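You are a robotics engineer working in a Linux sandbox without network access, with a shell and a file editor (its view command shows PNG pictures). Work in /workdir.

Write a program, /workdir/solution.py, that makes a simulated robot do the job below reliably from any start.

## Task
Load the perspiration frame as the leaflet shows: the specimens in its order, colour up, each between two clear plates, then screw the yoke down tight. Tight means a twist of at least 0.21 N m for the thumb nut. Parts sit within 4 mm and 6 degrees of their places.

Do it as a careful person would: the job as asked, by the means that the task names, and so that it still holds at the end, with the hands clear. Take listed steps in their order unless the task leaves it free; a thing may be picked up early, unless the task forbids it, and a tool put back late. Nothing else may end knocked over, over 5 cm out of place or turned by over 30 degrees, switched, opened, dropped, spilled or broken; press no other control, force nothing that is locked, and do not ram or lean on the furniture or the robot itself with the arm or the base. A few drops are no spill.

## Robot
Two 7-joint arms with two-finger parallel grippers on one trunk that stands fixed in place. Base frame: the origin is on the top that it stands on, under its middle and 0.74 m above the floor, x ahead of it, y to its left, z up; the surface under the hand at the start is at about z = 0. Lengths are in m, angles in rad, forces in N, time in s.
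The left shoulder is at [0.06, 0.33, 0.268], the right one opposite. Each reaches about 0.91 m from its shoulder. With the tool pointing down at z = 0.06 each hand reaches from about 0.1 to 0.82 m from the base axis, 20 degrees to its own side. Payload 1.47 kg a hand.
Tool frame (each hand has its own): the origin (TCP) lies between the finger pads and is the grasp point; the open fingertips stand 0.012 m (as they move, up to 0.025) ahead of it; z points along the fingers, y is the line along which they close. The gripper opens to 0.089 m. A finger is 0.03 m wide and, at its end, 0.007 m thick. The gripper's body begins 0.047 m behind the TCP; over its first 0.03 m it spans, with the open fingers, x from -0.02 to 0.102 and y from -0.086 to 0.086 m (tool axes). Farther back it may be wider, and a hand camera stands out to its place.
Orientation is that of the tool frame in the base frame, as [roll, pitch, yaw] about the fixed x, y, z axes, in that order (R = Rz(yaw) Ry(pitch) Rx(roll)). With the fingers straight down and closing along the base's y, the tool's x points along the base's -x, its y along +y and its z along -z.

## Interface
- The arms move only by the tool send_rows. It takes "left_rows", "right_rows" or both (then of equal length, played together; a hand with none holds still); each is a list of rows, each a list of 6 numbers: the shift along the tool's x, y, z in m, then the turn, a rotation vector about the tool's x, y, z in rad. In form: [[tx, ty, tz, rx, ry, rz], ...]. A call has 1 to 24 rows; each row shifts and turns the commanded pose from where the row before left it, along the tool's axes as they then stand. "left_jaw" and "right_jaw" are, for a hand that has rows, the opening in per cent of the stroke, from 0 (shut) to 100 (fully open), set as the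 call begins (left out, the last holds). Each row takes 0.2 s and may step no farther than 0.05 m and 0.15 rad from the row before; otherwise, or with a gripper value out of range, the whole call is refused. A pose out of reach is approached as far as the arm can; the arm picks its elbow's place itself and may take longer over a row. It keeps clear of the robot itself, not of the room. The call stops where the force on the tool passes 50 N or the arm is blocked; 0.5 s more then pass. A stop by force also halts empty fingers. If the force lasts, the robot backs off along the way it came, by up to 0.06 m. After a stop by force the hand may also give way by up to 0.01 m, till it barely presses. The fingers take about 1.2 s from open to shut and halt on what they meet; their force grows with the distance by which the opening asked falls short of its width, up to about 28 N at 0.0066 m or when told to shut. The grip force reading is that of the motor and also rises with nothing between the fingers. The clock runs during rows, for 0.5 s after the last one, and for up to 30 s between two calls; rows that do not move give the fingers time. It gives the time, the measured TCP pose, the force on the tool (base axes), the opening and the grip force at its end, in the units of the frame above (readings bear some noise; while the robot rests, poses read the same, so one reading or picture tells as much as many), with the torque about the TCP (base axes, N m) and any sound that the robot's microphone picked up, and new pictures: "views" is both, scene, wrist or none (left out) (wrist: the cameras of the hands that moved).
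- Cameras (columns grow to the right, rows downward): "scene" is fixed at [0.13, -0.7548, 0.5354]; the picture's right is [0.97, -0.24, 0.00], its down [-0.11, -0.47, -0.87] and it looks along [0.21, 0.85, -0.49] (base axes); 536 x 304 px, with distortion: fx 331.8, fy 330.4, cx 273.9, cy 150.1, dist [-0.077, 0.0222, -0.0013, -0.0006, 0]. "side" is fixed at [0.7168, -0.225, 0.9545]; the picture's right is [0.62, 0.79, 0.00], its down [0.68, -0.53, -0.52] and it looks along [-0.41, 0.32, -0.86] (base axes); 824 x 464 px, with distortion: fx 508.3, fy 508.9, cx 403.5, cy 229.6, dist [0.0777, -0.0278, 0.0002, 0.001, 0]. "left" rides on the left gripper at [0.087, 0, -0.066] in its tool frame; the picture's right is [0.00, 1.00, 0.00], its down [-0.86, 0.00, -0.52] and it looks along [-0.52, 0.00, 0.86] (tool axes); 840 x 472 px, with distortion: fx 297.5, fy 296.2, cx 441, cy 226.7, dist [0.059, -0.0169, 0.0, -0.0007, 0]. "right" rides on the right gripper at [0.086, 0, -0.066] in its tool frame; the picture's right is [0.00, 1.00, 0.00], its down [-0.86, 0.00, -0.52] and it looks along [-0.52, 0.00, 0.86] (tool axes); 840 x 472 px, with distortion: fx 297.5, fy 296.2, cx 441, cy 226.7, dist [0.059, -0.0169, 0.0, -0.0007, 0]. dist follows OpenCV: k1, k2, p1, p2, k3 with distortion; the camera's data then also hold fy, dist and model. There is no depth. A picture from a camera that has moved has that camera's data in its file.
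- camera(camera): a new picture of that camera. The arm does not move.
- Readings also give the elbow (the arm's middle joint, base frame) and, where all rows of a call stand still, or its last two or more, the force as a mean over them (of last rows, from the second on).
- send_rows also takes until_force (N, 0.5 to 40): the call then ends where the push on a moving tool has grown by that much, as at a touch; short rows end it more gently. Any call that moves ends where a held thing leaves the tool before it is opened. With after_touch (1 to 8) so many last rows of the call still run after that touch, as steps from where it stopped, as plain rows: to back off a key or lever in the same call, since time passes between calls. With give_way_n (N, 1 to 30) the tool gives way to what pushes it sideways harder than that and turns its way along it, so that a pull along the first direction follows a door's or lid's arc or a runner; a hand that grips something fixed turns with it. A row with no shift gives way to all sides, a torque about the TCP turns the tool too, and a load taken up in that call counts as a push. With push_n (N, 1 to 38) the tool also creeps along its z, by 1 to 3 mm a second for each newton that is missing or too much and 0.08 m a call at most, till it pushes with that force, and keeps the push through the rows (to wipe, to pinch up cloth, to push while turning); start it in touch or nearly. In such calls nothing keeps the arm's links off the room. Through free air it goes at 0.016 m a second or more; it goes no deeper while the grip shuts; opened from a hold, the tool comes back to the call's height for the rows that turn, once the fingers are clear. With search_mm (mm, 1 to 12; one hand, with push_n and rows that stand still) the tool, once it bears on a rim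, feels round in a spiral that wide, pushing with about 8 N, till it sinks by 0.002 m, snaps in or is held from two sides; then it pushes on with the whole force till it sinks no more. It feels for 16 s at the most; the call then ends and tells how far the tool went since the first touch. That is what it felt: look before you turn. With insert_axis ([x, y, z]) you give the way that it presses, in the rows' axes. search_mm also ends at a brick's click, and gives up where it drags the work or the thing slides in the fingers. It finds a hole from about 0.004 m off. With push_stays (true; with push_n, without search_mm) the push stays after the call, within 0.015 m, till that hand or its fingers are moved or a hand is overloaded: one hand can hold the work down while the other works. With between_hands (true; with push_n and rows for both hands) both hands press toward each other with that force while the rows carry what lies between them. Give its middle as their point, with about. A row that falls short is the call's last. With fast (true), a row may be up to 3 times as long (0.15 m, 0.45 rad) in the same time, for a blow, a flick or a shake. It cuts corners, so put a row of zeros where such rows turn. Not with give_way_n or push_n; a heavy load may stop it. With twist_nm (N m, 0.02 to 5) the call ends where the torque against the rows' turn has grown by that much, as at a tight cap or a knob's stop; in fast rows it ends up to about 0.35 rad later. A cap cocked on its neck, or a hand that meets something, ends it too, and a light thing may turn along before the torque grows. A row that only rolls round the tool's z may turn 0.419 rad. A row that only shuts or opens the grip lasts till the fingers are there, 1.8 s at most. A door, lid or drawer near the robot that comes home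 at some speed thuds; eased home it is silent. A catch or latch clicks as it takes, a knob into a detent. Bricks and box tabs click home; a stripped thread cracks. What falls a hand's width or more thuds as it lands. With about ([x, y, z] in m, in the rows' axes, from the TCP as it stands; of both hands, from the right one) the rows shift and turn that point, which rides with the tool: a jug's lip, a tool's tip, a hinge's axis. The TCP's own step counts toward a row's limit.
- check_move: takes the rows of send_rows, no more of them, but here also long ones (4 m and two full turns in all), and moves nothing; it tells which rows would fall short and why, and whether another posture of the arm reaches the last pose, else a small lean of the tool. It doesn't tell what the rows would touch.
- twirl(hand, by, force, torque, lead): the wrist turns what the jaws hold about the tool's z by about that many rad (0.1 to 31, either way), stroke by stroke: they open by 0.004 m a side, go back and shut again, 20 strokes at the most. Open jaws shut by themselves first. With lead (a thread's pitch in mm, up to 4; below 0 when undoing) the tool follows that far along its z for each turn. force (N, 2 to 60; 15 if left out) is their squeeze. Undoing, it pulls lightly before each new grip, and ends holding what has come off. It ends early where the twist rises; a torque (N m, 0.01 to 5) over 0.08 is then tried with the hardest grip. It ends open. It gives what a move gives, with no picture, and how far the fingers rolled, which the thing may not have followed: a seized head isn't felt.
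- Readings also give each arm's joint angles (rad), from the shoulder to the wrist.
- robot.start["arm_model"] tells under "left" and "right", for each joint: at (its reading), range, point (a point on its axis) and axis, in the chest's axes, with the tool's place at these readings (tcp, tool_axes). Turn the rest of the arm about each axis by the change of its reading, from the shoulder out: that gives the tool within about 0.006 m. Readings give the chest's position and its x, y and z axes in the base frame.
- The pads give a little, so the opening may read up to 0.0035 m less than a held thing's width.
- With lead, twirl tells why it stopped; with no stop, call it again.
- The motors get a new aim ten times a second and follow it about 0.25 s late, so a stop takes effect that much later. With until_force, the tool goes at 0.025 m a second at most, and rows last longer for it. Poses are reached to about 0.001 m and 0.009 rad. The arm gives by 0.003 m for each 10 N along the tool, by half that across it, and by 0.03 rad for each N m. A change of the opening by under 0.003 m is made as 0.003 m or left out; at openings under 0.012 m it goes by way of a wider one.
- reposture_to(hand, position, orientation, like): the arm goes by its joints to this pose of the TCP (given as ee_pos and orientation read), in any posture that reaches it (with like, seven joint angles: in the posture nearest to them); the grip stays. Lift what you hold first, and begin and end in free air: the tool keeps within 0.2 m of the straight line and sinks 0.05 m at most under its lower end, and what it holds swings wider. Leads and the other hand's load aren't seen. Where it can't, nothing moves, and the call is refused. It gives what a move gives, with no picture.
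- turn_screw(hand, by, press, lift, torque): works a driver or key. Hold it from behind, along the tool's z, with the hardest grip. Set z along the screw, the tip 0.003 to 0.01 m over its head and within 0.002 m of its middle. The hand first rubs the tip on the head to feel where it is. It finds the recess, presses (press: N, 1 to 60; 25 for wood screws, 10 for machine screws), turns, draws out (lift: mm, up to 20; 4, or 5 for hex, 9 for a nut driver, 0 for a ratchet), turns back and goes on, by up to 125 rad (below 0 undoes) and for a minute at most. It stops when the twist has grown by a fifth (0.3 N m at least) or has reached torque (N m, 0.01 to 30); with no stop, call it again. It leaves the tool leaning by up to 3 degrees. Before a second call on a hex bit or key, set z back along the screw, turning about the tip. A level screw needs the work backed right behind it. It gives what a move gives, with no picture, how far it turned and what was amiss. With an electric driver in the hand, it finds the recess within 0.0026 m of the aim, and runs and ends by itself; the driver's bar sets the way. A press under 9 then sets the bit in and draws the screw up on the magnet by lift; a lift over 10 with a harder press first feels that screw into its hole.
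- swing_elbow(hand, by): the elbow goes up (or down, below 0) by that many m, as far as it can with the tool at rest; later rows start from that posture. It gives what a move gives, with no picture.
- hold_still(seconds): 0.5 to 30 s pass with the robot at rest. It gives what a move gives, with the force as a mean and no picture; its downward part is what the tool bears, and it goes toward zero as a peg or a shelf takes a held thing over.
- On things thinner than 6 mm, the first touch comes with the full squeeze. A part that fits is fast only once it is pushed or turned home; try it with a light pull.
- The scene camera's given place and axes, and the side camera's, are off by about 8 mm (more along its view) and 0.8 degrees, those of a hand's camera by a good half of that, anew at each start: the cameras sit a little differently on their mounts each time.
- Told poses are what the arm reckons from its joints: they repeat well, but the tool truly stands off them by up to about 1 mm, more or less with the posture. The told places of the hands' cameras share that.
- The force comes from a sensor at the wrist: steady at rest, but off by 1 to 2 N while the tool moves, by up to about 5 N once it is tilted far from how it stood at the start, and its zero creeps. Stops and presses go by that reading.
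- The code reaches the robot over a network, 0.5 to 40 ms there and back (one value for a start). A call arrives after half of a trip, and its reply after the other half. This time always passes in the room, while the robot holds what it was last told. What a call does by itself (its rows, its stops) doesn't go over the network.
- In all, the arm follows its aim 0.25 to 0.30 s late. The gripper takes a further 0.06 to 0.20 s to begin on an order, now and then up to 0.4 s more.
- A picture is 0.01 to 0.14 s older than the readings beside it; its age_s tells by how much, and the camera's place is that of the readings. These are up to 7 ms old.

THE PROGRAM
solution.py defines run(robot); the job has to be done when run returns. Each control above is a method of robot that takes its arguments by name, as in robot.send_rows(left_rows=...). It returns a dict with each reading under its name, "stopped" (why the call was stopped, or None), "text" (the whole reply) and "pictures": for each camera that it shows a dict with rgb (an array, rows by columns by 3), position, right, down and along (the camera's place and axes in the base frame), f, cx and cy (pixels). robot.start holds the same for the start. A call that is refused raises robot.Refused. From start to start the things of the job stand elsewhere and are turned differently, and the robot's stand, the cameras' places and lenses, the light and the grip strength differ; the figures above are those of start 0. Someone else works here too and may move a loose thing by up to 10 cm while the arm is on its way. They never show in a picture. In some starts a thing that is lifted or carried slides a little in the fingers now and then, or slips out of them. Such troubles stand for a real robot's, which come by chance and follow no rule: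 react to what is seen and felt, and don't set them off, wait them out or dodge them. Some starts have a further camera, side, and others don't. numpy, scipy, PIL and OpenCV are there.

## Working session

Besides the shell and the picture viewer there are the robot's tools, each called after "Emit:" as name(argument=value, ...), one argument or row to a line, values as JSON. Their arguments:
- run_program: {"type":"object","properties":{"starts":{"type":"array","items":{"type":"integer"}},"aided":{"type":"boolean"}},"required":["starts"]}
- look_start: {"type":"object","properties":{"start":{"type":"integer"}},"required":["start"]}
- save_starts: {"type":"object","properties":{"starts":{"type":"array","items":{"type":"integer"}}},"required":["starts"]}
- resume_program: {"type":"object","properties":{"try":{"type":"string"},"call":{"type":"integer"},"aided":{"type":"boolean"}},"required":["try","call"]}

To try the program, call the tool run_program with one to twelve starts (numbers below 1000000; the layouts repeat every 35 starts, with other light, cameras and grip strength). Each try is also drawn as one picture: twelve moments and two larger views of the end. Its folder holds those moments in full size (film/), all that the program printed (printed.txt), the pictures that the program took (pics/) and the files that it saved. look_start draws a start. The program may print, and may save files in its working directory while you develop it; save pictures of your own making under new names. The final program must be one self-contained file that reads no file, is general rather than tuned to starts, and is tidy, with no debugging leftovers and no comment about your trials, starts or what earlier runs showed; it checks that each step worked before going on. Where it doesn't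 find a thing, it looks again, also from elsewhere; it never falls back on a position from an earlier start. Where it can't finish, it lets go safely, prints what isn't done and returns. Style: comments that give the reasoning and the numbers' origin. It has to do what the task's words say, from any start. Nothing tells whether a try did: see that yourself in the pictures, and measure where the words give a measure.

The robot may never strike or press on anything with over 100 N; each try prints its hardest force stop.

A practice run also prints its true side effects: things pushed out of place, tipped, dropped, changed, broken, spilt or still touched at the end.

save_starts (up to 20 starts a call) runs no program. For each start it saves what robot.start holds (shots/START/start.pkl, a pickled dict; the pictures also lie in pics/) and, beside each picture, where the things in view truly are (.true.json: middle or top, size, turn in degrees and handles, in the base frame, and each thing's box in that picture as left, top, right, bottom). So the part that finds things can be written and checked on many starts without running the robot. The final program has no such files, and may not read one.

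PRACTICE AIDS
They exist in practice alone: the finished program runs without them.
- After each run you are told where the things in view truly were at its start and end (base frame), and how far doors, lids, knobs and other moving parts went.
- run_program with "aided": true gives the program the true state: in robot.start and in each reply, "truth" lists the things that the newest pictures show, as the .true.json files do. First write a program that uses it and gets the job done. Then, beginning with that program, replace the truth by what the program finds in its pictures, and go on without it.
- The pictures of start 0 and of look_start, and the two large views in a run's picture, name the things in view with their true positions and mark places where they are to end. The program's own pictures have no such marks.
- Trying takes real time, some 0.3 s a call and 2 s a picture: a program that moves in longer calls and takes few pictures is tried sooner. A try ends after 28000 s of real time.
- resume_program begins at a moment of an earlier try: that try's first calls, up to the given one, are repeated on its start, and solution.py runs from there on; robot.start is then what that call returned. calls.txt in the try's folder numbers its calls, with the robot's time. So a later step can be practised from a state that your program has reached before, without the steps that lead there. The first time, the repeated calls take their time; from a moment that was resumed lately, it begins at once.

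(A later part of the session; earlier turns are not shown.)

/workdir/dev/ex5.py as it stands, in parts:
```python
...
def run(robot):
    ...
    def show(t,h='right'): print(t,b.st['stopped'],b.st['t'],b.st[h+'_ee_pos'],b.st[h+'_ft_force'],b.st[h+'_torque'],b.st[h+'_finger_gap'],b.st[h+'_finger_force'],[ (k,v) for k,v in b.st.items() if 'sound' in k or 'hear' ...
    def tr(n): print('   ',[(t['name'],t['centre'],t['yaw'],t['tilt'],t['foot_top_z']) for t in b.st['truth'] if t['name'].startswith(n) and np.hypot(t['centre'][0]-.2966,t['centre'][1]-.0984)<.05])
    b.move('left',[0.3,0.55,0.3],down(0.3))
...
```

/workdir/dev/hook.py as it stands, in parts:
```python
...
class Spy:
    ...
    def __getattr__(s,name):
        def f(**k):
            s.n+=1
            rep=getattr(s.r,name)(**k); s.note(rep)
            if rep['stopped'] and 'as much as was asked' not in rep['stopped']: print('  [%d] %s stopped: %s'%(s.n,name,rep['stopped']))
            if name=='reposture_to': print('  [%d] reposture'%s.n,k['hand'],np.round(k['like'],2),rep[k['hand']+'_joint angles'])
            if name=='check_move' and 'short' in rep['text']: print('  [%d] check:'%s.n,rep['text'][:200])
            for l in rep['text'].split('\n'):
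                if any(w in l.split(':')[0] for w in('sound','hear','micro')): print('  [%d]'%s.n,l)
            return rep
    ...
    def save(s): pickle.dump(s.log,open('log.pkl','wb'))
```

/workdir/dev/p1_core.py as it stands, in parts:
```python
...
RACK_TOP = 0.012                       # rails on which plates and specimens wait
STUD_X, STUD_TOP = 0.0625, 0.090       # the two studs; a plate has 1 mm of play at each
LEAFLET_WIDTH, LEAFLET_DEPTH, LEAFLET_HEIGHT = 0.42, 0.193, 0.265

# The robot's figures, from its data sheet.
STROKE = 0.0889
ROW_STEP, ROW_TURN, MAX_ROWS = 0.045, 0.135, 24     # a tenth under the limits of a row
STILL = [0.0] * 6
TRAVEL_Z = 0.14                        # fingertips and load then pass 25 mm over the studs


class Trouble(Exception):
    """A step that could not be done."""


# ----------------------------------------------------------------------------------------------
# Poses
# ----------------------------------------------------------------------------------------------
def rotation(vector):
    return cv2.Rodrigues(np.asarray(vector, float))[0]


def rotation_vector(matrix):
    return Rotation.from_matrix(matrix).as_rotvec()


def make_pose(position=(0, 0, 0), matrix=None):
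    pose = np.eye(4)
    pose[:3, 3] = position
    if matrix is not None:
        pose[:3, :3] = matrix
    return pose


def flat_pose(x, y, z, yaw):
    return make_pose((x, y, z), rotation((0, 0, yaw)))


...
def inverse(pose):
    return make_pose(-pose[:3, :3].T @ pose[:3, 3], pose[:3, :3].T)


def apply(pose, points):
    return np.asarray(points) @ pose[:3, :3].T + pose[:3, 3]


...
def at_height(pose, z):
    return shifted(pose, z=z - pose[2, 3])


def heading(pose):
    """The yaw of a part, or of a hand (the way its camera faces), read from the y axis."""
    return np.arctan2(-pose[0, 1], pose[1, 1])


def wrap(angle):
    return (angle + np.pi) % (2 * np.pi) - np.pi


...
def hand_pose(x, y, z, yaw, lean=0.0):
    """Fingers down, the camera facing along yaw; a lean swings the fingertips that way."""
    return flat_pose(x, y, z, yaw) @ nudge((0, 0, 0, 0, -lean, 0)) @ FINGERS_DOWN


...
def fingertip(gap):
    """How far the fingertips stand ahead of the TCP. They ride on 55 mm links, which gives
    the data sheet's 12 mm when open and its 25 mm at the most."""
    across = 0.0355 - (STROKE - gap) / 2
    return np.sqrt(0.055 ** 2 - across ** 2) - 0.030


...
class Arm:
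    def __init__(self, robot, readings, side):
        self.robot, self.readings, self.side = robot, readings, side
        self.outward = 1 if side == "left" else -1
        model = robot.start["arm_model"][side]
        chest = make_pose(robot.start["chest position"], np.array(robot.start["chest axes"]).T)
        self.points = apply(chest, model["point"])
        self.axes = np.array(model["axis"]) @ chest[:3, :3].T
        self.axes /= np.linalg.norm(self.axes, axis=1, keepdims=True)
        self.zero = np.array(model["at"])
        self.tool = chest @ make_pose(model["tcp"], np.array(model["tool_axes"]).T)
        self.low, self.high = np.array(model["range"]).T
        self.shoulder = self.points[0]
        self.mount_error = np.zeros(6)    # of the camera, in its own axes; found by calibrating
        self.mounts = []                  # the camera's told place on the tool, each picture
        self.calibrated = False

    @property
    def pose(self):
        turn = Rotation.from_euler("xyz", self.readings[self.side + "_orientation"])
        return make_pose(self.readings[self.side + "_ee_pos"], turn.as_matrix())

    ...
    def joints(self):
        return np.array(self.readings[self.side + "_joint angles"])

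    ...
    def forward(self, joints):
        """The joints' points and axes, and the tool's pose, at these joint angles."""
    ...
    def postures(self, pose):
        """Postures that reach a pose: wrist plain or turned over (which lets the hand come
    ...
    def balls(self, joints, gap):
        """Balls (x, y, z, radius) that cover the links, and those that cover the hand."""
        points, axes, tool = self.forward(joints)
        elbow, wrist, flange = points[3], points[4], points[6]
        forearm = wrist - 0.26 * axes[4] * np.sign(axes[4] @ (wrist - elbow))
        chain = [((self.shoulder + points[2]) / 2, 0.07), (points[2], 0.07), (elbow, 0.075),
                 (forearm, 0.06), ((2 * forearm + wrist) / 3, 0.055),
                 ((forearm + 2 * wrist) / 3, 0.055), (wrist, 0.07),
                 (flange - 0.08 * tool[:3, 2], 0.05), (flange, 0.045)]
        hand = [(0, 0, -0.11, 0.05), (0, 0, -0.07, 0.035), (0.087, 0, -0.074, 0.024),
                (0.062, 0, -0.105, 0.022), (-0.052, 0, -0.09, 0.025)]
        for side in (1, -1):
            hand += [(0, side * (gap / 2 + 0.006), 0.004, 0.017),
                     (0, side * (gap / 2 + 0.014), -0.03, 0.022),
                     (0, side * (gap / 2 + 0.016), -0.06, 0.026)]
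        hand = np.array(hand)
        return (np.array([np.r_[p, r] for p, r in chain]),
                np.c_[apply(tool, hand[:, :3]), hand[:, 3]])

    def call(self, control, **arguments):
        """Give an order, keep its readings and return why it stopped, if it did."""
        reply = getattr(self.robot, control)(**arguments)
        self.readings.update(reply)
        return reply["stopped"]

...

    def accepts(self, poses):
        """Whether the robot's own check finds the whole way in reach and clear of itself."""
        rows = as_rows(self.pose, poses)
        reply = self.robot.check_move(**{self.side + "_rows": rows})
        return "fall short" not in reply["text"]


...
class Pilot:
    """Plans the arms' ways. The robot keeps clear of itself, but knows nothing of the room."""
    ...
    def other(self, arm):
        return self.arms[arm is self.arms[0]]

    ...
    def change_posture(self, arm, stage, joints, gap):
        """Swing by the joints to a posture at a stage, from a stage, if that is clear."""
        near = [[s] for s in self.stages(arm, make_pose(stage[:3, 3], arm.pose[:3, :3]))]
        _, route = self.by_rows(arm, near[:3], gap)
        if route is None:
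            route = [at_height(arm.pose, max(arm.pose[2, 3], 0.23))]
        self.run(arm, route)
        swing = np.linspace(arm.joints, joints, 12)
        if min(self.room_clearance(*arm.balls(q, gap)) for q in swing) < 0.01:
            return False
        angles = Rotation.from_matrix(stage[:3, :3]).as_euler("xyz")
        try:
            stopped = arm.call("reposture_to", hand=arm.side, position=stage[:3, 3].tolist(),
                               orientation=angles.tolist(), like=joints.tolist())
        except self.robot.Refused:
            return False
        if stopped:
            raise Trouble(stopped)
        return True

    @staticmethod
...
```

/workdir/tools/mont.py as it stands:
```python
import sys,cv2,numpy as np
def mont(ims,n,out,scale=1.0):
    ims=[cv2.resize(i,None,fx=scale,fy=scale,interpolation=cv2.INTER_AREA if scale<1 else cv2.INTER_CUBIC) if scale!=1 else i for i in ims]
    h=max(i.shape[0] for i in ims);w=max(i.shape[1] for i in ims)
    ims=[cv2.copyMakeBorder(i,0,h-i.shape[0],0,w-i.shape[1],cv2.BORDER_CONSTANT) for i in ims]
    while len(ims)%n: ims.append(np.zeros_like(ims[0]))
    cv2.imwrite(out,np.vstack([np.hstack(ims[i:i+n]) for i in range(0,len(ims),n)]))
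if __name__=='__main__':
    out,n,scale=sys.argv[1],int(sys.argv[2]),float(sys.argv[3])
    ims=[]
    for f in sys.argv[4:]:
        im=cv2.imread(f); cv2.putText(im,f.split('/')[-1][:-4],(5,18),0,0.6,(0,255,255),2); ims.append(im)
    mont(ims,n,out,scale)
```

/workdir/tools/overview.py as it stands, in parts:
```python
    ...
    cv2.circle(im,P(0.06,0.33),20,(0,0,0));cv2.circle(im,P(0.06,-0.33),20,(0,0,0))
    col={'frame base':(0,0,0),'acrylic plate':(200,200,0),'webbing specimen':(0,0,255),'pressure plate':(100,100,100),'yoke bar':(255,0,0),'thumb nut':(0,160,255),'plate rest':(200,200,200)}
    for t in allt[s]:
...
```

View /workdir/view/a.png

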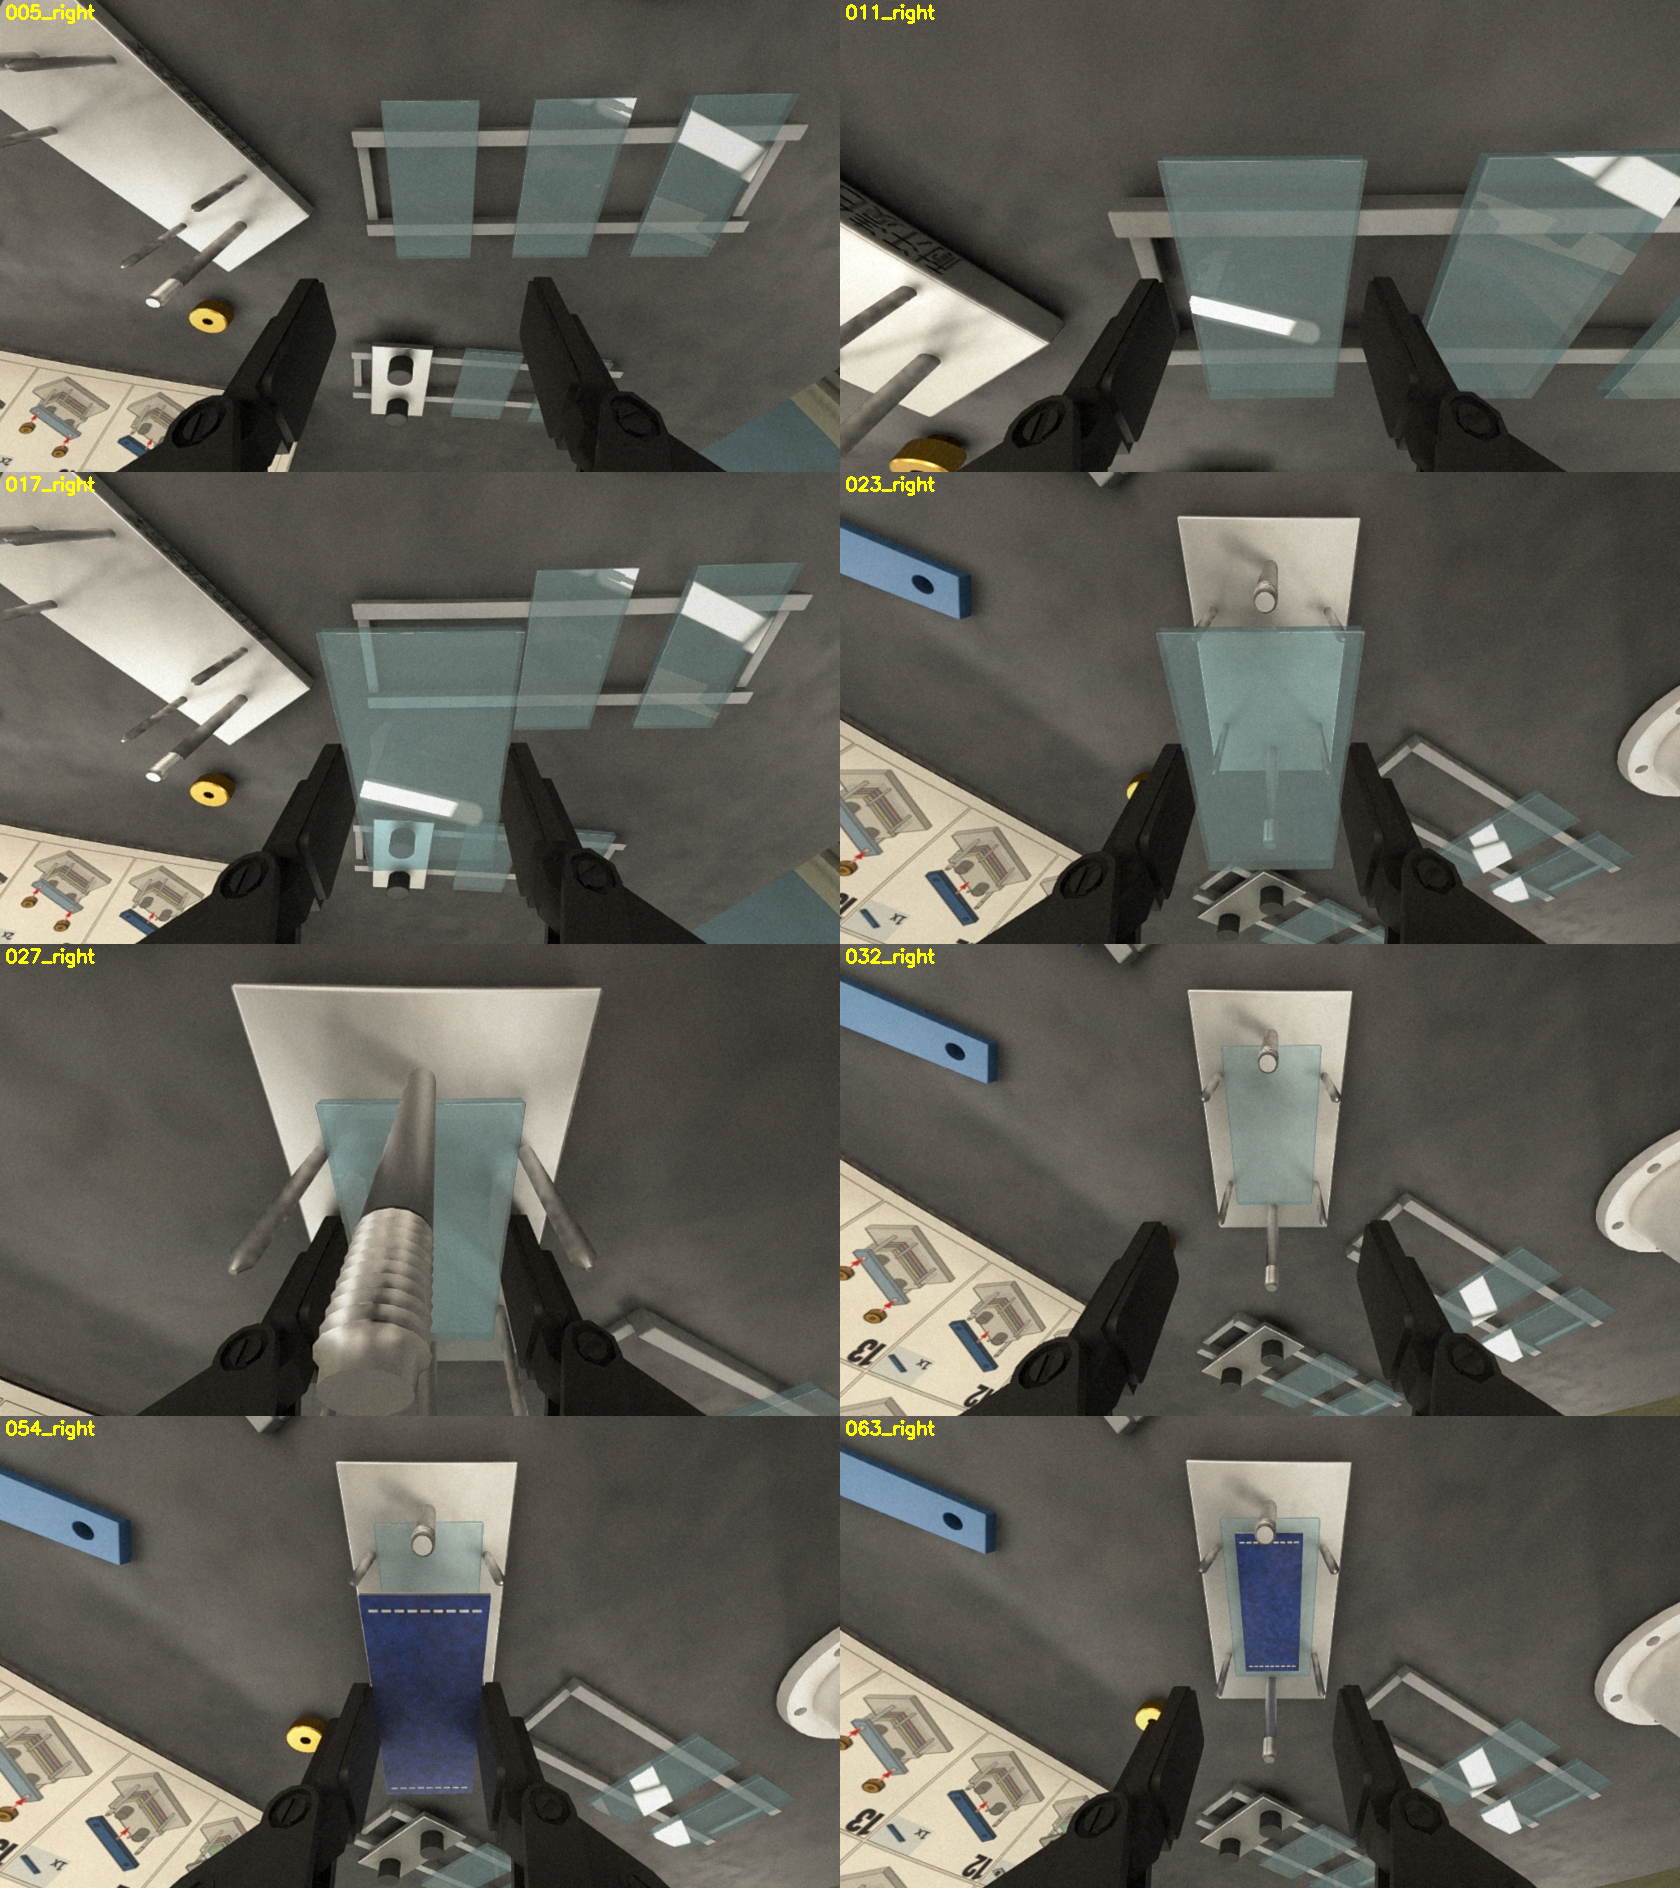

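```bash
cd /workdir; python3 - <<'E'
import re
s=open('dev/p1_core.py').read()
s=s.replace('''        self.mount_error = np.zeros(6)    # of the camera, in its own axes; found by calibrating
        self.mounts = []                  # the camera's told place on the tool, each picture
        self.calibrated = False
''','''        picture = robot.start["pictures"][side]
        axes = np.array([picture[name] for name in ("right", "down", "along")]).T
        camera = make_pose(picture["position"], Rotation.from_matrix(axes).as_matrix())
        self.mount = inverse(self.pose) @ camera     # as told; calibrating corrects it
        self.calibrated = False
        self.cast = np.zeros(3)                      # the camera's tint on the grey top
''')
open('dev/p1_core.py','w').write(s)
E
cat > dev/p2a_view.py <<'E'


# ----------------------------------------------------------------------------------------------
# Pictures
# ----------------------------------------------------------------------------------------------
class View:
    """A picture of a hand camera. Colours are kept as logarithms, so that a contrast reads
    the same in bright and in dim light."""

    def __init__(self, arm, picture):
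        self.arm, self.tool = arm, arm.pose
        self.focus = np.array([picture["f"], picture["fy"]])
        self.middle = np.array([picture["cx"], picture["cy"]])
        self.lens = picture["dist"]
        self.log = np.log(cv2.GaussianBlur(picture["rgb"].astype(np.float32), (0, 0), 0.7) + 12)
        self.free = np.ones(self.log.shape[:2], np.float32)      # 0 where something hides the top
        self.free[440:] = 0                                      # the palm
        inner, tip = arm.gap / 2 - 0.001, fingertip(arm.gap) + 0.001
        for side in (1, -1):
            for front, back in (((0.011, 0.0), (0.019, 0.045)), ((0.021, 0.043), (0.05, 0.064))):
                self.hide(apply(self.tool, [(x, side * (inner + y), tip - behind)
                                            for thick, behind in (front, back)
                                            for x in (-0.016, 0.016) for y in (0, thick)]))

    @property
    def camera(self):
        return self.tool @ self.arm.mount

    def project(self, points, camera=None):
        """The pixels of points; far outside the picture for those that the lens can't see."""
        seen = apply(inverse(self.camera if camera is None else camera), points)
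        x, y = np.moveaxis(seen[..., :2] / np.maximum(seen[..., 2:], 1e-3), -1, 0)
        k1, k2, p1, p2, k3 = self.lens
        r2 = np.minimum(x * x + y * y, 3.0)
        swell = 1 + r2 * (k1 + r2 * (k2 + r2 * k3))
        bent = np.stack([x * swell + 2 * p1 * x * y + p2 * (r2 + 2 * x * x),
                         y * swell + 2 * p2 * x * y + p1 * (r2 + 2 * y * y)], -1)
        return np.clip(bent * self.focus + self.middle, -5000, 5000)

    def hide(self, corners):
        hull = cv2.convexHull(np.rint(self.project(corners)).astype(np.int32))
        cv2.fillConvexPoly(self.free, hull, 0)

    def read(self, pixels):
        """The colours at a grid of pixels, with the tint taken off, and which of them count."""
        pixels = pixels.astype(np.float32)
        colours = cv2.remap(self.log, pixels, None, cv2.INTER_LINEAR,
                            borderMode=cv2.BORDER_REPLICATE)
        return colours - self.arm.cast, cv2.remap(self.free, pixels, None, cv2.INTER_LINEAR) > 0.99

    def patch(self, pose, xs, ys, z=0.0):
        """What is seen on a grid in the plane of a pose."""
        x, y = np.meshgrid(xs, ys)
        return self.read(self.project(apply(pose, np.stack([x, y, np.full_like(x, z)], -1))))


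def hue(colours):
    """A colour without its brightness, as a complex number: the angle is the hue (red at 0,
    green at 120 degrees, blue at 240) and the size tells how strong it is."""
    return colours @ np.exp(2j * np.pi / 3 * np.arange(3)).astype(np.complex64)
E
cat > dev/offline.py <<'E'
import sys,pickle,glob,json,os,numpy as np,cv2
sys.path.insert(0,'/workdir/tools')
from mont import mont
def load_code(parts):
    g={}; src=''.join(open('/workdir/dev/'+p).read() for p in parts); open('/tmp/_code.py','w').write(src); exec(compile(src,'/tmp/_code.py','exec'),g); return g
T=pickle.load(open('/workdir/tools/allt.pkl','rb'))
class Fake:
    def __init__(s,st): s.start=st
def start_views(g,s):
    st=pickle.load(open(f'/workdir/shots/{s}/start.pkl','rb')); r=Fake(st); rd=dict(st)
    return [g['View'](g['Arm'](r,rd,c),st['pictures'][c]) for c in('left','right')]
def run_views(g,d,tag=None):
    L=pickle.load(open(d+'/log.pkl','rb')); st0=pickle.load(open('/workdir/shots/0/start.pkl','rb'))
    st=dict(L[0]['state']); st['arm_model']=st0['arm_model']; st['pictures']={l['cam']:l for l in L if l['k']==0}
    rd=dict(st); arms={c:g['Arm'](Fake(st),rd,c) for c in('left','right')}; out=[]
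    for l in L:
        if l['cam'] not in arms or (tag and not l['tag'].startswith(tag)): continue
        fs=sorted(glob.glob(f"{d}/pics/*_{l['cam']}.png")); rgb=cv2.imread(fs[l['k']])[...,::-1]
        rd.update(l['state']); v=g['View'](arms[l['cam']],dict(l,rgb=rgb)); v.meta=l; v.file=fs[l['k']]; out.append(v)
    return out
def bgr(v): return np.clip(np.exp(v.log)-12,0,255).astype(np.uint8)[...,::-1].copy()
E
python3 - <<'E'
import sys; sys.path.insert(0,'dev')
from offline import *
g=load_code(['p1_core.py','p2a_view.py']); globals().update({k:v for k,v in g.items() if k[0]!='_'})
import collections
S=collections.defaultdict(list); ims=[]
for s in range(35):
  for v in start_views(g,s):
    c,ok=v.patch(np.eye(4),np.arange(0.1,0.55,.005),np.arange(-0.4,0.4,.005))
    if ok.sum()<500: continue
    m=np.median(c[ok],0); v.arm.cast=m-m.mean()
    for t in T[s]:
        if t['name'] in('leaflet','plate rest'): continue
        z={'frame base':.014,'pressure plate':.02}.get(t['name'],t['foot_top_z'][1])
        p=flat_pose(*t['centre'][:2],z,np.radians(t['yaw'])); a,b=t['size'][:2]
        c,ok=v.patch(p,np.linspace(-.3,.3,15)*a,np.linspace(-.3,.3,9)*b)
        if not ok.all() or np.hypot(*(p[:2,3]-v.camera[:2,3]))>0.45: continue
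        h=hue(c).ravel(); h=np.median(h.real)+1j*np.median(h.imag); n=t['name']
        if 'web' in n: n+=str(int(((np.degrees(np.angle(h))+25)%360)//60))
        S[n].append((np.degrees(np.angle(h*np.exp(.5j)))%360-28.6,abs(h),np.median(c.mean(-1))-m.mean(),s))
    if s in(3,9) : 
        im=bgr(v); im[v.free==0]=im[v.free==0]//2+np.array([0,0,90],np.uint8); ims.append(im)
np.set_printoptions(precision=2,suppress=True,linewidth=160)
for n,a in sorted(S.items()):
    a=np.array(a); print(n,len(a),'hue',np.percentile(a[:,0],[0,5,50,95,100]),'sat',np.percentile(a[:,1],[0,5,50,95,100]),'b',np.percentile(a[:,2],[0,5,50,100]))
L=pickle.load(open('runs/007_start0/log.pkl','rb')); print(L[5].keys())
mont(ims,2,'view/a.png',0.8)
E
```

```text
acrylic plate 95 hue [187.58 188.37 190.33 192.54 192.86] sat [0.05 0.16 0.17 0.18 0.19] b [0.1  0.15 0.24 0.53]
frame base 20 hue [ -3.16  24.83  42.08 239.3  265.56] sat [0.   0.01 0.03 0.05 0.05] b [0.35 0.47 0.64 1.01]
pressure plate 64 hue [  6.84  32.87  65.32 194.25 308.63] sat [0.   0.   0.01 0.03 0.06] b [0.21 0.25 0.52 0.92]
thumb nut 76 hue [23.68 46.44 48.26 51.69 57.71] sat [0.01 0.62 1.   1.08 1.11] b [-0.38 -0.31  0.02  0.7 ]
webbing specimen0 9 hue [0.06 0.25 1.41 1.87 1.88] sat [0.69 0.7  0.84 0.89 0.89] b [-0.08 -0.07  0.1   0.23]
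webbing specimen1 7 hue [50.16 50.4  51.46 51.72 51.73] sat [0.82 0.84 0.95 1.03 1.04] b [0.28 0.29 0.41 0.52]
webbing specimen2 14 hue [128.37 128.62 130.03 135.82 135.9 ] sat [0.31 0.34 0.39 0.49 0.5 ] b [-0.1  -0.09  0.08  0.22]
webbing specimen4 20 hue [222.87 223.07 226.13 227.52 227.8 ] sat [0.4  0.42 0.49 0.66 0.66] b [-0.14 -0.08  0.07  0.28]
yoke bar 39 hue [205.47 205.56 206.75 208.07 210.57] sat [0.37 0.46 0.5  0.55 0.58] b [0.23 0.25 0.33 0.47]
dict_keys(['position', 'right', 'down', 'along', 'f', 'cx', 'cy', 'fy', 'dist', 'model', 'age_s', 'rgb', 'tag', 'cam', 'state', 'truth'])
```

View /workdir/view/a.png

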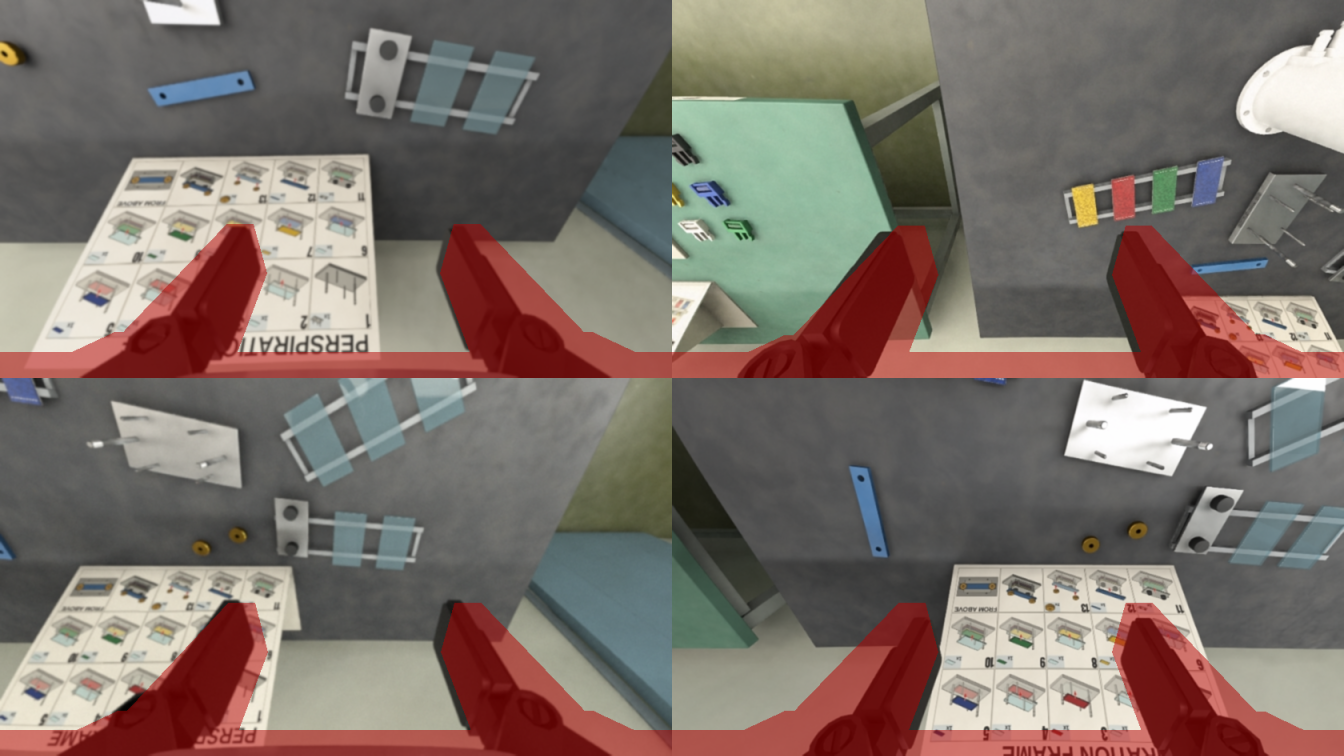

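```bash
cd /workdir; python3 - <<'E'
s=open('dev/p1_core.py').read()
s=s.replace('''LEAFLET_WIDTH, LEAFLET_DEPTH, LEAFLET_HEIGHT = 0.42, 0.193, 0.265
''','''LEAFLET_WIDTH, LEAFLET_DEPTH, LEAFLET_HEIGHT = 0.42, 0.193, 0.265


@dataclass(frozen=True)
class Kind:
    name: str
    length: float
    width: float
    thickness: float        # up to the face whose outline is seen
    rest: float             # the height of its underside where it waits
    hue: float = None       # in degrees, against the grey top; None for bare metal


FRAME = Kind("frame", 0.170, 0.090, 0.014, 0.0)
PLATE = Kind("clear plate", 0.115, 0.058, 0.005, RACK_TOP, 190)
SPECIMENS = [Kind(f"{colour} specimen", 0.100, 0.040, 0.0025, RACK_TOP, angle)
             for colour, angle in (("red", 1), ("yellow", 51), ("green", 130), ("blue", 226))]
PRESSURE_PLATE = Kind("pressure plate", 0.115, 0.058, 0.010, RACK_TOP)
YOKE = Kind("yoke", 0.158, 0.026, 0.008, 0.0, 207)
NUT = Kind("thumb nut", 0.030, 0.030, 0.016, 0.0, 48)
KIT = {FRAME: 1, PLATE: 5, **dict.fromkeys(SPECIMENS, 1), PRESSURE_PLATE: 1, YOKE: 1, NUT: 2}
BOSS_X, BOSS_TOP = 0.033, 0.022        # the pressure plate's two black spring bosses
''')
open('dev/p1_core.py','w').write(s)
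s=open('dev/p2a_view.py').read()
s=s.replace('''        inner, tip = arm.gap / 2 - 0.001, fingertip(arm.gap) + 0.001
''','''        spare = 0.001 if arm.calibrated else 0.006               # the mount is some 4 mm off
        inner, tip = arm.gap / 2 - spare, fingertip(arm.gap) + spare
''').replace("for x in (-0.016, 0.016) for y in (0, thick)]))","for x in (-0.016, 0.016)\n                                            for y in (0, thick + 2 * spare)]))").replace("(((0.011, 0.0), (0.019, 0.045)), ((0.021, 0.043), (0.05, 0.064)))","(((0.008, 0.0), (0.016, 0.045)), ((0.02, 0.043), (0.04, 0.064)))")
open('dev/p2a_view.py','w').write(s)
E
cat > dev/p2b_find.py <<'E'


def has_hue(colours, angle, strength, spread=12):
    tone = hue(colours) * np.exp(-1j * np.radians(angle))
    return (np.abs(np.angle(tone)) < np.radians(spread)) & (np.abs(tone) > strength)


def salience(colours):
    """Every part is brighter than the grey top, or more colourful, or both."""
    return colours.mean(-1) + 1.5 * np.abs(hue(colours))


# ----------------------------------------------------------------------------------------------
# Finding the parts
# ----------------------------------------------------------------------------------------------
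@dataclass(eq=False)
class Part:
    kind: Kind
    pose: np.ndarray
    score: float = 0.0

    @property
    def place(self):
        return self.pose[:3, 3]

    def covers(self, point, margin=0.0):
        x, y, _ = np.abs(apply(inverse(self.pose), point))
        return x < self.kind.length / 2 + margin and y < self.kind.width / 2 + margin


CELL = 0.0025      # of a plan view: about two pixels, seen from the height of the survey


def outline_scores(field, free, sizes):
    """For each size of rectangle and each cell of a plan view: how much of the outline shows
    as an edge that rises inward, at the best of the turns tried, and that turn."""
    side = len(field)
    middle = ((side - 1) / 2, (side - 1) / 2)
    field = cv2.GaussianBlur(field, (0, 0), 0.7)
    free = cv2.erode(free.astype(np.float32), np.ones((3, 3)))
    best = {size: (np.zeros_like(field), np.zeros_like(field)) for size in sizes}
    for degrees in np.arange(0, 90, 3.75):
        spin = cv2.getRotationMatrix2D(middle, degrees, 1)
        turned, counts = (cv2.warpAffine(a, spin, (side, side)) for a in (field, free))
        slopes = [cv2.Sobel(turned, -1, 1 - axis, axis, scale=0.25) * (counts > 0.99)
                  for axis in (0, 1)]
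        # The top's mottling has slopes of up to 0.03; a plate's edge on a sheen has 0.12.
        edges = {(axis, sign): cv2.dilate(
            np.clip((sign * slopes[axis] - 0.7 * np.abs(slopes[1 - axis]) - 0.03) / 0.08, 0, 1),
            np.ones((1, 3) if axis == 0 else (3, 1))) for axis in (0, 1) for sign in (1, -1)}
        for size, upright in itertools.product(sizes, (0, 1)):
            cells = np.divide(size[::-1] if upright else size, CELL)
            sides = []
            for (axis, sign), edge in edges.items():
                run = int(cells[1 - axis] / 2 - 1) * 2 + 1
                share = cv2.blur(edge, (1, run) if axis == 0 else (run, 1))
                sides.append(np.roll(share, sign * round(cells[axis] / 2), 1 - axis))
            score = (np.minimum.reduce(sides) + sum(sides) / 4) / 2
            score = cv2.warpAffine(score, spin, (side, side),
                                   flags=cv2.WARP_INVERSE_MAP | cv2.INTER_LINEAR)
            better = score > best[size][0]
            best[size][0][better] = score[better]
            best[size][1][better] = np.radians(degrees + 90 * upright)
    return best


def peaks(score, least):
    """Row and column of a map's local maxima, the highest first."""
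    smooth = cv2.GaussianBlur(score, (0, 0), 1.0)
    rows, columns = np.nonzero((smooth == cv2.dilate(smooth, np.ones((9, 9)))) & (score > least))
    return sorted(zip(rows, columns), key=lambda cell: -score[cell])


def at_level(view, point, z):
    """The point at height z that is seen in the same direction."""
    eye = view.camera[:3, 3]
    return eye + (point - eye) * (z - eye[2]) / (point[2] - eye[2])


def looks_like(view, kind, pose):
    """Whether the colours on a part's face are those of its kind."""
    xs, ys = np.linspace(-0.42, 0.42, 21) * kind.length, np.linspace(-0.35, 0.35, 9) * kind.width
    colours, free = view.patch(pose, xs, ys, kind.thickness)
    if free.mean() < 0.7:
        return False
    level = colours.mean(-1)
    grey = (np.abs(hue(colours)) < 0.1)[free].mean()
    if kind is FRAME:       # the ends stay bare when it is loaded
        return (np.abs(hue(colours[:, [0, -1]])) < 0.12).mean() > 0.7
    if kind in (PLATE, PRESSURE_PLATE):
        spots = [view.patch(pose, x + np.linspace(-0.004, 0.004, 3), np.linspace(-0.004, 0.004, 3),
                            BOSS_TOP - 0.004)[0] for x in (-BOSS_X, BOSS_X)]
        bosses = all(np.median(spot) < np.percentile(level[free], 75) - 0.3
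                     and np.median(np.abs(hue(spot))) < 0.1 for spot in spots)
        if kind is PRESSURE_PLATE:
            return bosses and grey > 0.7
        # Where a lamp is mirrored in it, a clear plate is white.
        teal = has_hue(colours, kind.hue, 0.06, 20) & (np.abs(hue(colours)) < 0.35)
        return not bosses and teal[free].mean() > max(0.1, 0.8 - grey)
    return has_hue(colours, kind.hue, 0.25)[free].mean() > 0.6


def find_nuts(view, colours, free, points):
    """Brass patches of a nut's size. Seen aslant its side shows too, which about doubles it."""
    brass = has_hue(colours, NUT.hue, 0.3, 14) & free
    brass = cv2.morphologyEx(brass.astype(np.uint8), cv2.MORPH_CLOSE, np.ones((5, 5)))
    for contour in cv2.findContours(brass, cv2.RETR_EXTERNAL, cv2.CHAIN_APPROX_NONE)[0]:
        (column, row), sides, _ = cv2.minAreaRect(contour)
        narrow, long = (np.sort(sides) + 1) * CELL
        whole = cv2.dilate(cv2.drawContours(brass * 0, [contour], 0, 1, -1), np.ones((3, 3))) > 0
        if 0.023 < narrow < 0.04 and long < 0.058 and free[whole].all():
            x, y, _ = at_level(view, points[round(row), round(column)], NUT.thickness * 0.6)
            yield Part(NUT, flat_pose(x, y, 0, 0), narrow / long)


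def find_parts(view, kinds, middle, reach):
    """The parts of these kinds that a view shows within reach of a place, the surest first."""
    steps = np.arange(-round(reach / CELL), round(reach / CELL) + 1) * CELL
    plane = flat_pose(middle[0], middle[1], FRAME.thickness, 0)
    colours, free = view.patch(plane, steps, steps)
    points = apply(plane, np.stack([*np.meshgrid(steps, steps), np.zeros(free.shape)], -1))
    found = list(find_nuts(view, colours, free, points)) if NUT in kinds else []
    boxes = [kind for kind in kinds if kind is not NUT]
    scores = outline_scores(salience(colours), free, {(k.length, k.width) for k in boxes})
    for kind in boxes:
        score, turn = scores[kind.length, kind.width]
        for cell in peaks(score, 0.55):
            x, y, _ = at_level(view, points[cell], kind.rest + kind.thickness)
            pose = flat_pose(x, y, kind.rest, turn[cell])
            if looks_like(view, kind, pose):
                found.append(Part(kind, pose, float(score[cell])))
    return distinct(found)


def distinct(parts):
    """The parts, the surest first, less those that lie where a surer one does."""
    kept = []
    for part in sorted(parts, key=lambda p: -p.score):
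        if not any(other.covers(part.place, 0.004) or part.covers(other.place) for other in kept):
            kept.append(part)
    return kept
E
cat > dev/t_find.py <<'E'
import sys,time; sys.path.insert(0,'/workdir/dev')
from offline import *
g=load_code(['p1_core.py','p2a_view.py','p2b_find.py']); globals().update({k:v for k,v in g.items() if k[0]!='_'})
import collections
NM={'frame':'frame base','clear plate':'acrylic plate','pressure plate':'pressure plate','yoke':'yoke bar','thumb nut':'thumb nut'}
nm=lambda k:NM.get(k.name,'webbing specimen')
def evaluate(v,s,lab,S,ims):
    c,ok=v.patch(np.eye(4),np.arange(0.1,0.55,.005),np.arange(-0.4,0.4,.005))
    if ok.sum()<500: return
    m=np.median(c[ok],0); v.arm.cast=m-m.mean()
    t0=time.time(); F=find_parts(v,list(KIT),v.camera[:2,3]-0.1*v.tool[:2,0],0.55); S['time'].append(time.time()-t0)
    bad=False; used=set()
    for t in T[s%35]:
        if t['name'] in('leaflet','plate rest'): continue
        p=flat_pose(*t['centre'][:2],0.012,np.radians(t['yaw'])); a,b=t['size'][:2]
        c,ok=v.patch(p,np.linspace(-.5,.5,15)*(a+.03),np.linspace(-.5,.5,9)*(b+.03))
        vis=ok.all() and np.hypot(*(p[:2,3]-v.camera[:2,3]))<0.42
        m=[f for f in F if nm(f.kind)==t['name'] and np.hypot(*(f.place[:2]-p[:2,3]))<0.025]
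        if m:
            used.add(id(m[0])); S[t['name']].append((m[0].score,np.hypot(*(m[0].place[:2]-p[:2,3]))*1000,abs(np.degrees(wrap(2*(heading(m[0].pose)-heading(p)))/2)) if 'nut' not in t['name'] else 0))
        elif vis: print(lab,'miss',t['name'],t['centre']); bad=True
    for f in F:
        if id(f) not in used: print(lab,'false',f.kind.name,f.place.round(3),round(f.score,2)); bad=True
    if bad:
        im=bgr(v); cv2.putText(im,lab,(5,20),0,0.7,(0,255,255),2)
        for f in F:
            P=[(x*f.kind.length/2,y*f.kind.width/2,f.kind.thickness) for x,y in((1,1),(1,-1),(-1,-1),(-1,1))]
            cv2.polylines(im,[v.project(apply(f.pose,P)).round().astype(np.int32)],True,(0,255,0) if id(f) in used else (0,0,255),1)
        ims.append(im)
if __name__=='__main__':
    S=collections.defaultdict(list); ims=[]
    for s in range(35):
        for v in start_views(g,s): evaluate(v,s,f'{s}{v.arm.side[0]}',S,ims)
    np.set_printoptions(precision=2,suppress=True,linewidth=160)
    print(np.mean(S.pop('time')))
    for n,a in S.items(): a=np.array(a); print(n,len(a),'score',np.percentile(a[:,0],[0,5,50]),'err',np.percentile(a[:,1],[50,95,100]),'yaw',np.percentile(a[:,2],[50,100]))
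    if ims: mont(ims[:12],3,'/workdir/view/a.png',0.7)
E
python3 dev/t_find.py
```

```text
0l false thumb nut [ 0.756 -0.07   0.   ] 0.91
2l false thumb nut [ 0.761 -0.025  0.   ] 0.82
3r false thumb nut [ 0.251 -0.935  0.   ] 0.73
3r false thumb nut [ 0.243 -0.976  0.   ] 0.55
6l false thumb nut [ 0.698 -0.001  0.   ] 0.8
7l false thumb nut [ 0.767 -0.091  0.   ] 0.8
9l false thumb nut [ 0.72  -0.002  0.   ] 0.69
11l false thumb nut [ 0.762 -0.169  0.   ] 0.85
12l false thumb nut [ 0.759 -0.099  0.   ] 0.88
13l false frame [0.896 0.262 0.   ] 0.57
15l false thumb nut [ 0.76 -0.01  0.  ] 0.74
18l false thumb nut [ 0.763 -0.001  0.   ] 0.81
19l false thumb nut [0.752 0.055 0.   ] 0.72
20l false thumb nut [ 0.757 -0.212  0.   ] 0.54
20r false thumb nut [ 0.239 -0.938  0.   ] 0.55
22l false thumb nut [0.519 0.503 0.   ] 0.9
22l false thumb nut [0.527 0.472 0.   ] 0.79
22l false thumb nut [0.428 0.447 0.   ] 0.76
22r false frame [ 0.692 -0.641  0.   ] 0.61
23l false thumb nut [ 0.766 -0.301  0.   ] 0.83
24l false thumb nut [ 0.779 -0.131  0.   ] 0.48
25l false thumb nut [ 0.729 -0.017  0.   ] 0.74
25l false thumb nut [0.745 0.082 0.   ] 0.69
29l false thumb nut [ 0.776 -0.045  0.   ] 0.81
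32r false thumb nut [ 0.203 -0.897  0.   ] 0.95
32r false thumb nut [ 0.057 -0.943  0.   ] 0.82
34l false thumb nut [ 0.729 -0.38   0.   ] 0.66
2.4305529594421387
acrylic plate 106 score [0.56 0.66 0.85] err [ 5.43 11.06 17.94] yaw [1. 6.]
pressure plate 62 score [0.56 0.72 0.9 ] err [ 6.63 13.15 20.23] yaw [1.   3.25]
thumb nut 86 score [0.7  0.75 0.91] err [ 5.69 12.54 17.57] yaw [0. 0.]
yoke bar 43 score [0.69 0.95 1.  ] err [ 6.01 11.9  17.28] yaw [1.25 4.  ]
webbing specimen 53 score [0.62 0.66 0.98] err [ 5.11 13.82 17.3 ] yaw [ 0.75 15.  ]
frame base 20 score [0.62 0.67 0.96] err [ 6.77 15.3  18.55] yaw [1.   2.75]
```

```bash
cd /workdir; python3 - <<'E'
s=open('dev/p1_core.py').read()
s=s.replace('''    def accepts(self, poses):''','''    def swing_to(self, joints):
        """Go to a posture by the joints."""
        pose = self.forward(joints)[2]
        angles = Rotation.from_matrix(pose[:3, :3]).as_euler("xyz")
        stopped = self.call("reposture_to", hand=self.side, position=pose[:3, 3].tolist(),
                            orientation=angles.tolist(), like=joints.tolist())
        if stopped:
            raise Trouble(stopped)

    def accepts(self, poses):''')
s=s.replace('''        angles = Rotation.from_matrix(stage[:3, :3]).as_euler("xyz")
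        try:
            stopped = arm.call("reposture_to", hand=arm.side, position=stage[:3, 3].tolist(),
                               orientation=angles.tolist(), like=joints.tolist())
        except self.robot.Refused:
            return False
        if stopped:
            raise Trouble(stopped)
        return True
''','''        try:
            arm.swing_to(joints)
        except self.robot.Refused:
            return False
        return True
''')
s=s.replace('''        chain = [((self.shoulder + points[2]) / 2, 0.07), (points[2], 0.07), (elbow, 0.075),
''','''        chain = [((self.shoulder + points[2]) / 2, 0.07), (points[2], 0.07), (elbow, 0.085),
''')
open('dev/p1_core.py','w').write(s)
E
cat > dev/ex7.py <<'E'

def run(robot):
    robot=Spy(robot); P=Pilot(robot); t=time.time()
    arms=sorted(P.arms,key=lambda a:a.outward*a.pose[1,3])
    Q={}
    for arm in arms:
        P.run(arm,[at_height(arm.pose,0.38)])
        q=arm.postures(hand_pose(0.40,arm.outward*0.27,0.38,np.pi))[0]
        sg=np.sign(arm.joints[6]); q[6]=2.4*sg
        arm.swing_to(q); Q[arm]=q
    for arm in arms:
        q=Q[arm]; sg=np.sign(q[6])
        for a in(2.4,0.8,-0.8,-2.4):
            q[6]=a*sg
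            if a!=2.4: arm.swing_to(q)
            robot.tag='survey'; robot.camera(camera=arm.side)
    robot.save()
E
sed -i "s/if name=='reposture_to': print/if name=='reposture_to' and np.abs(np.subtract(k['like'],rep[k['hand']+'_joint angles'])).max()>0.05: print/" dev/hook.py
cat dev/p1_core.py dev/hook.py dev/ex7.py > solution.py
```

```text
(no output)
```

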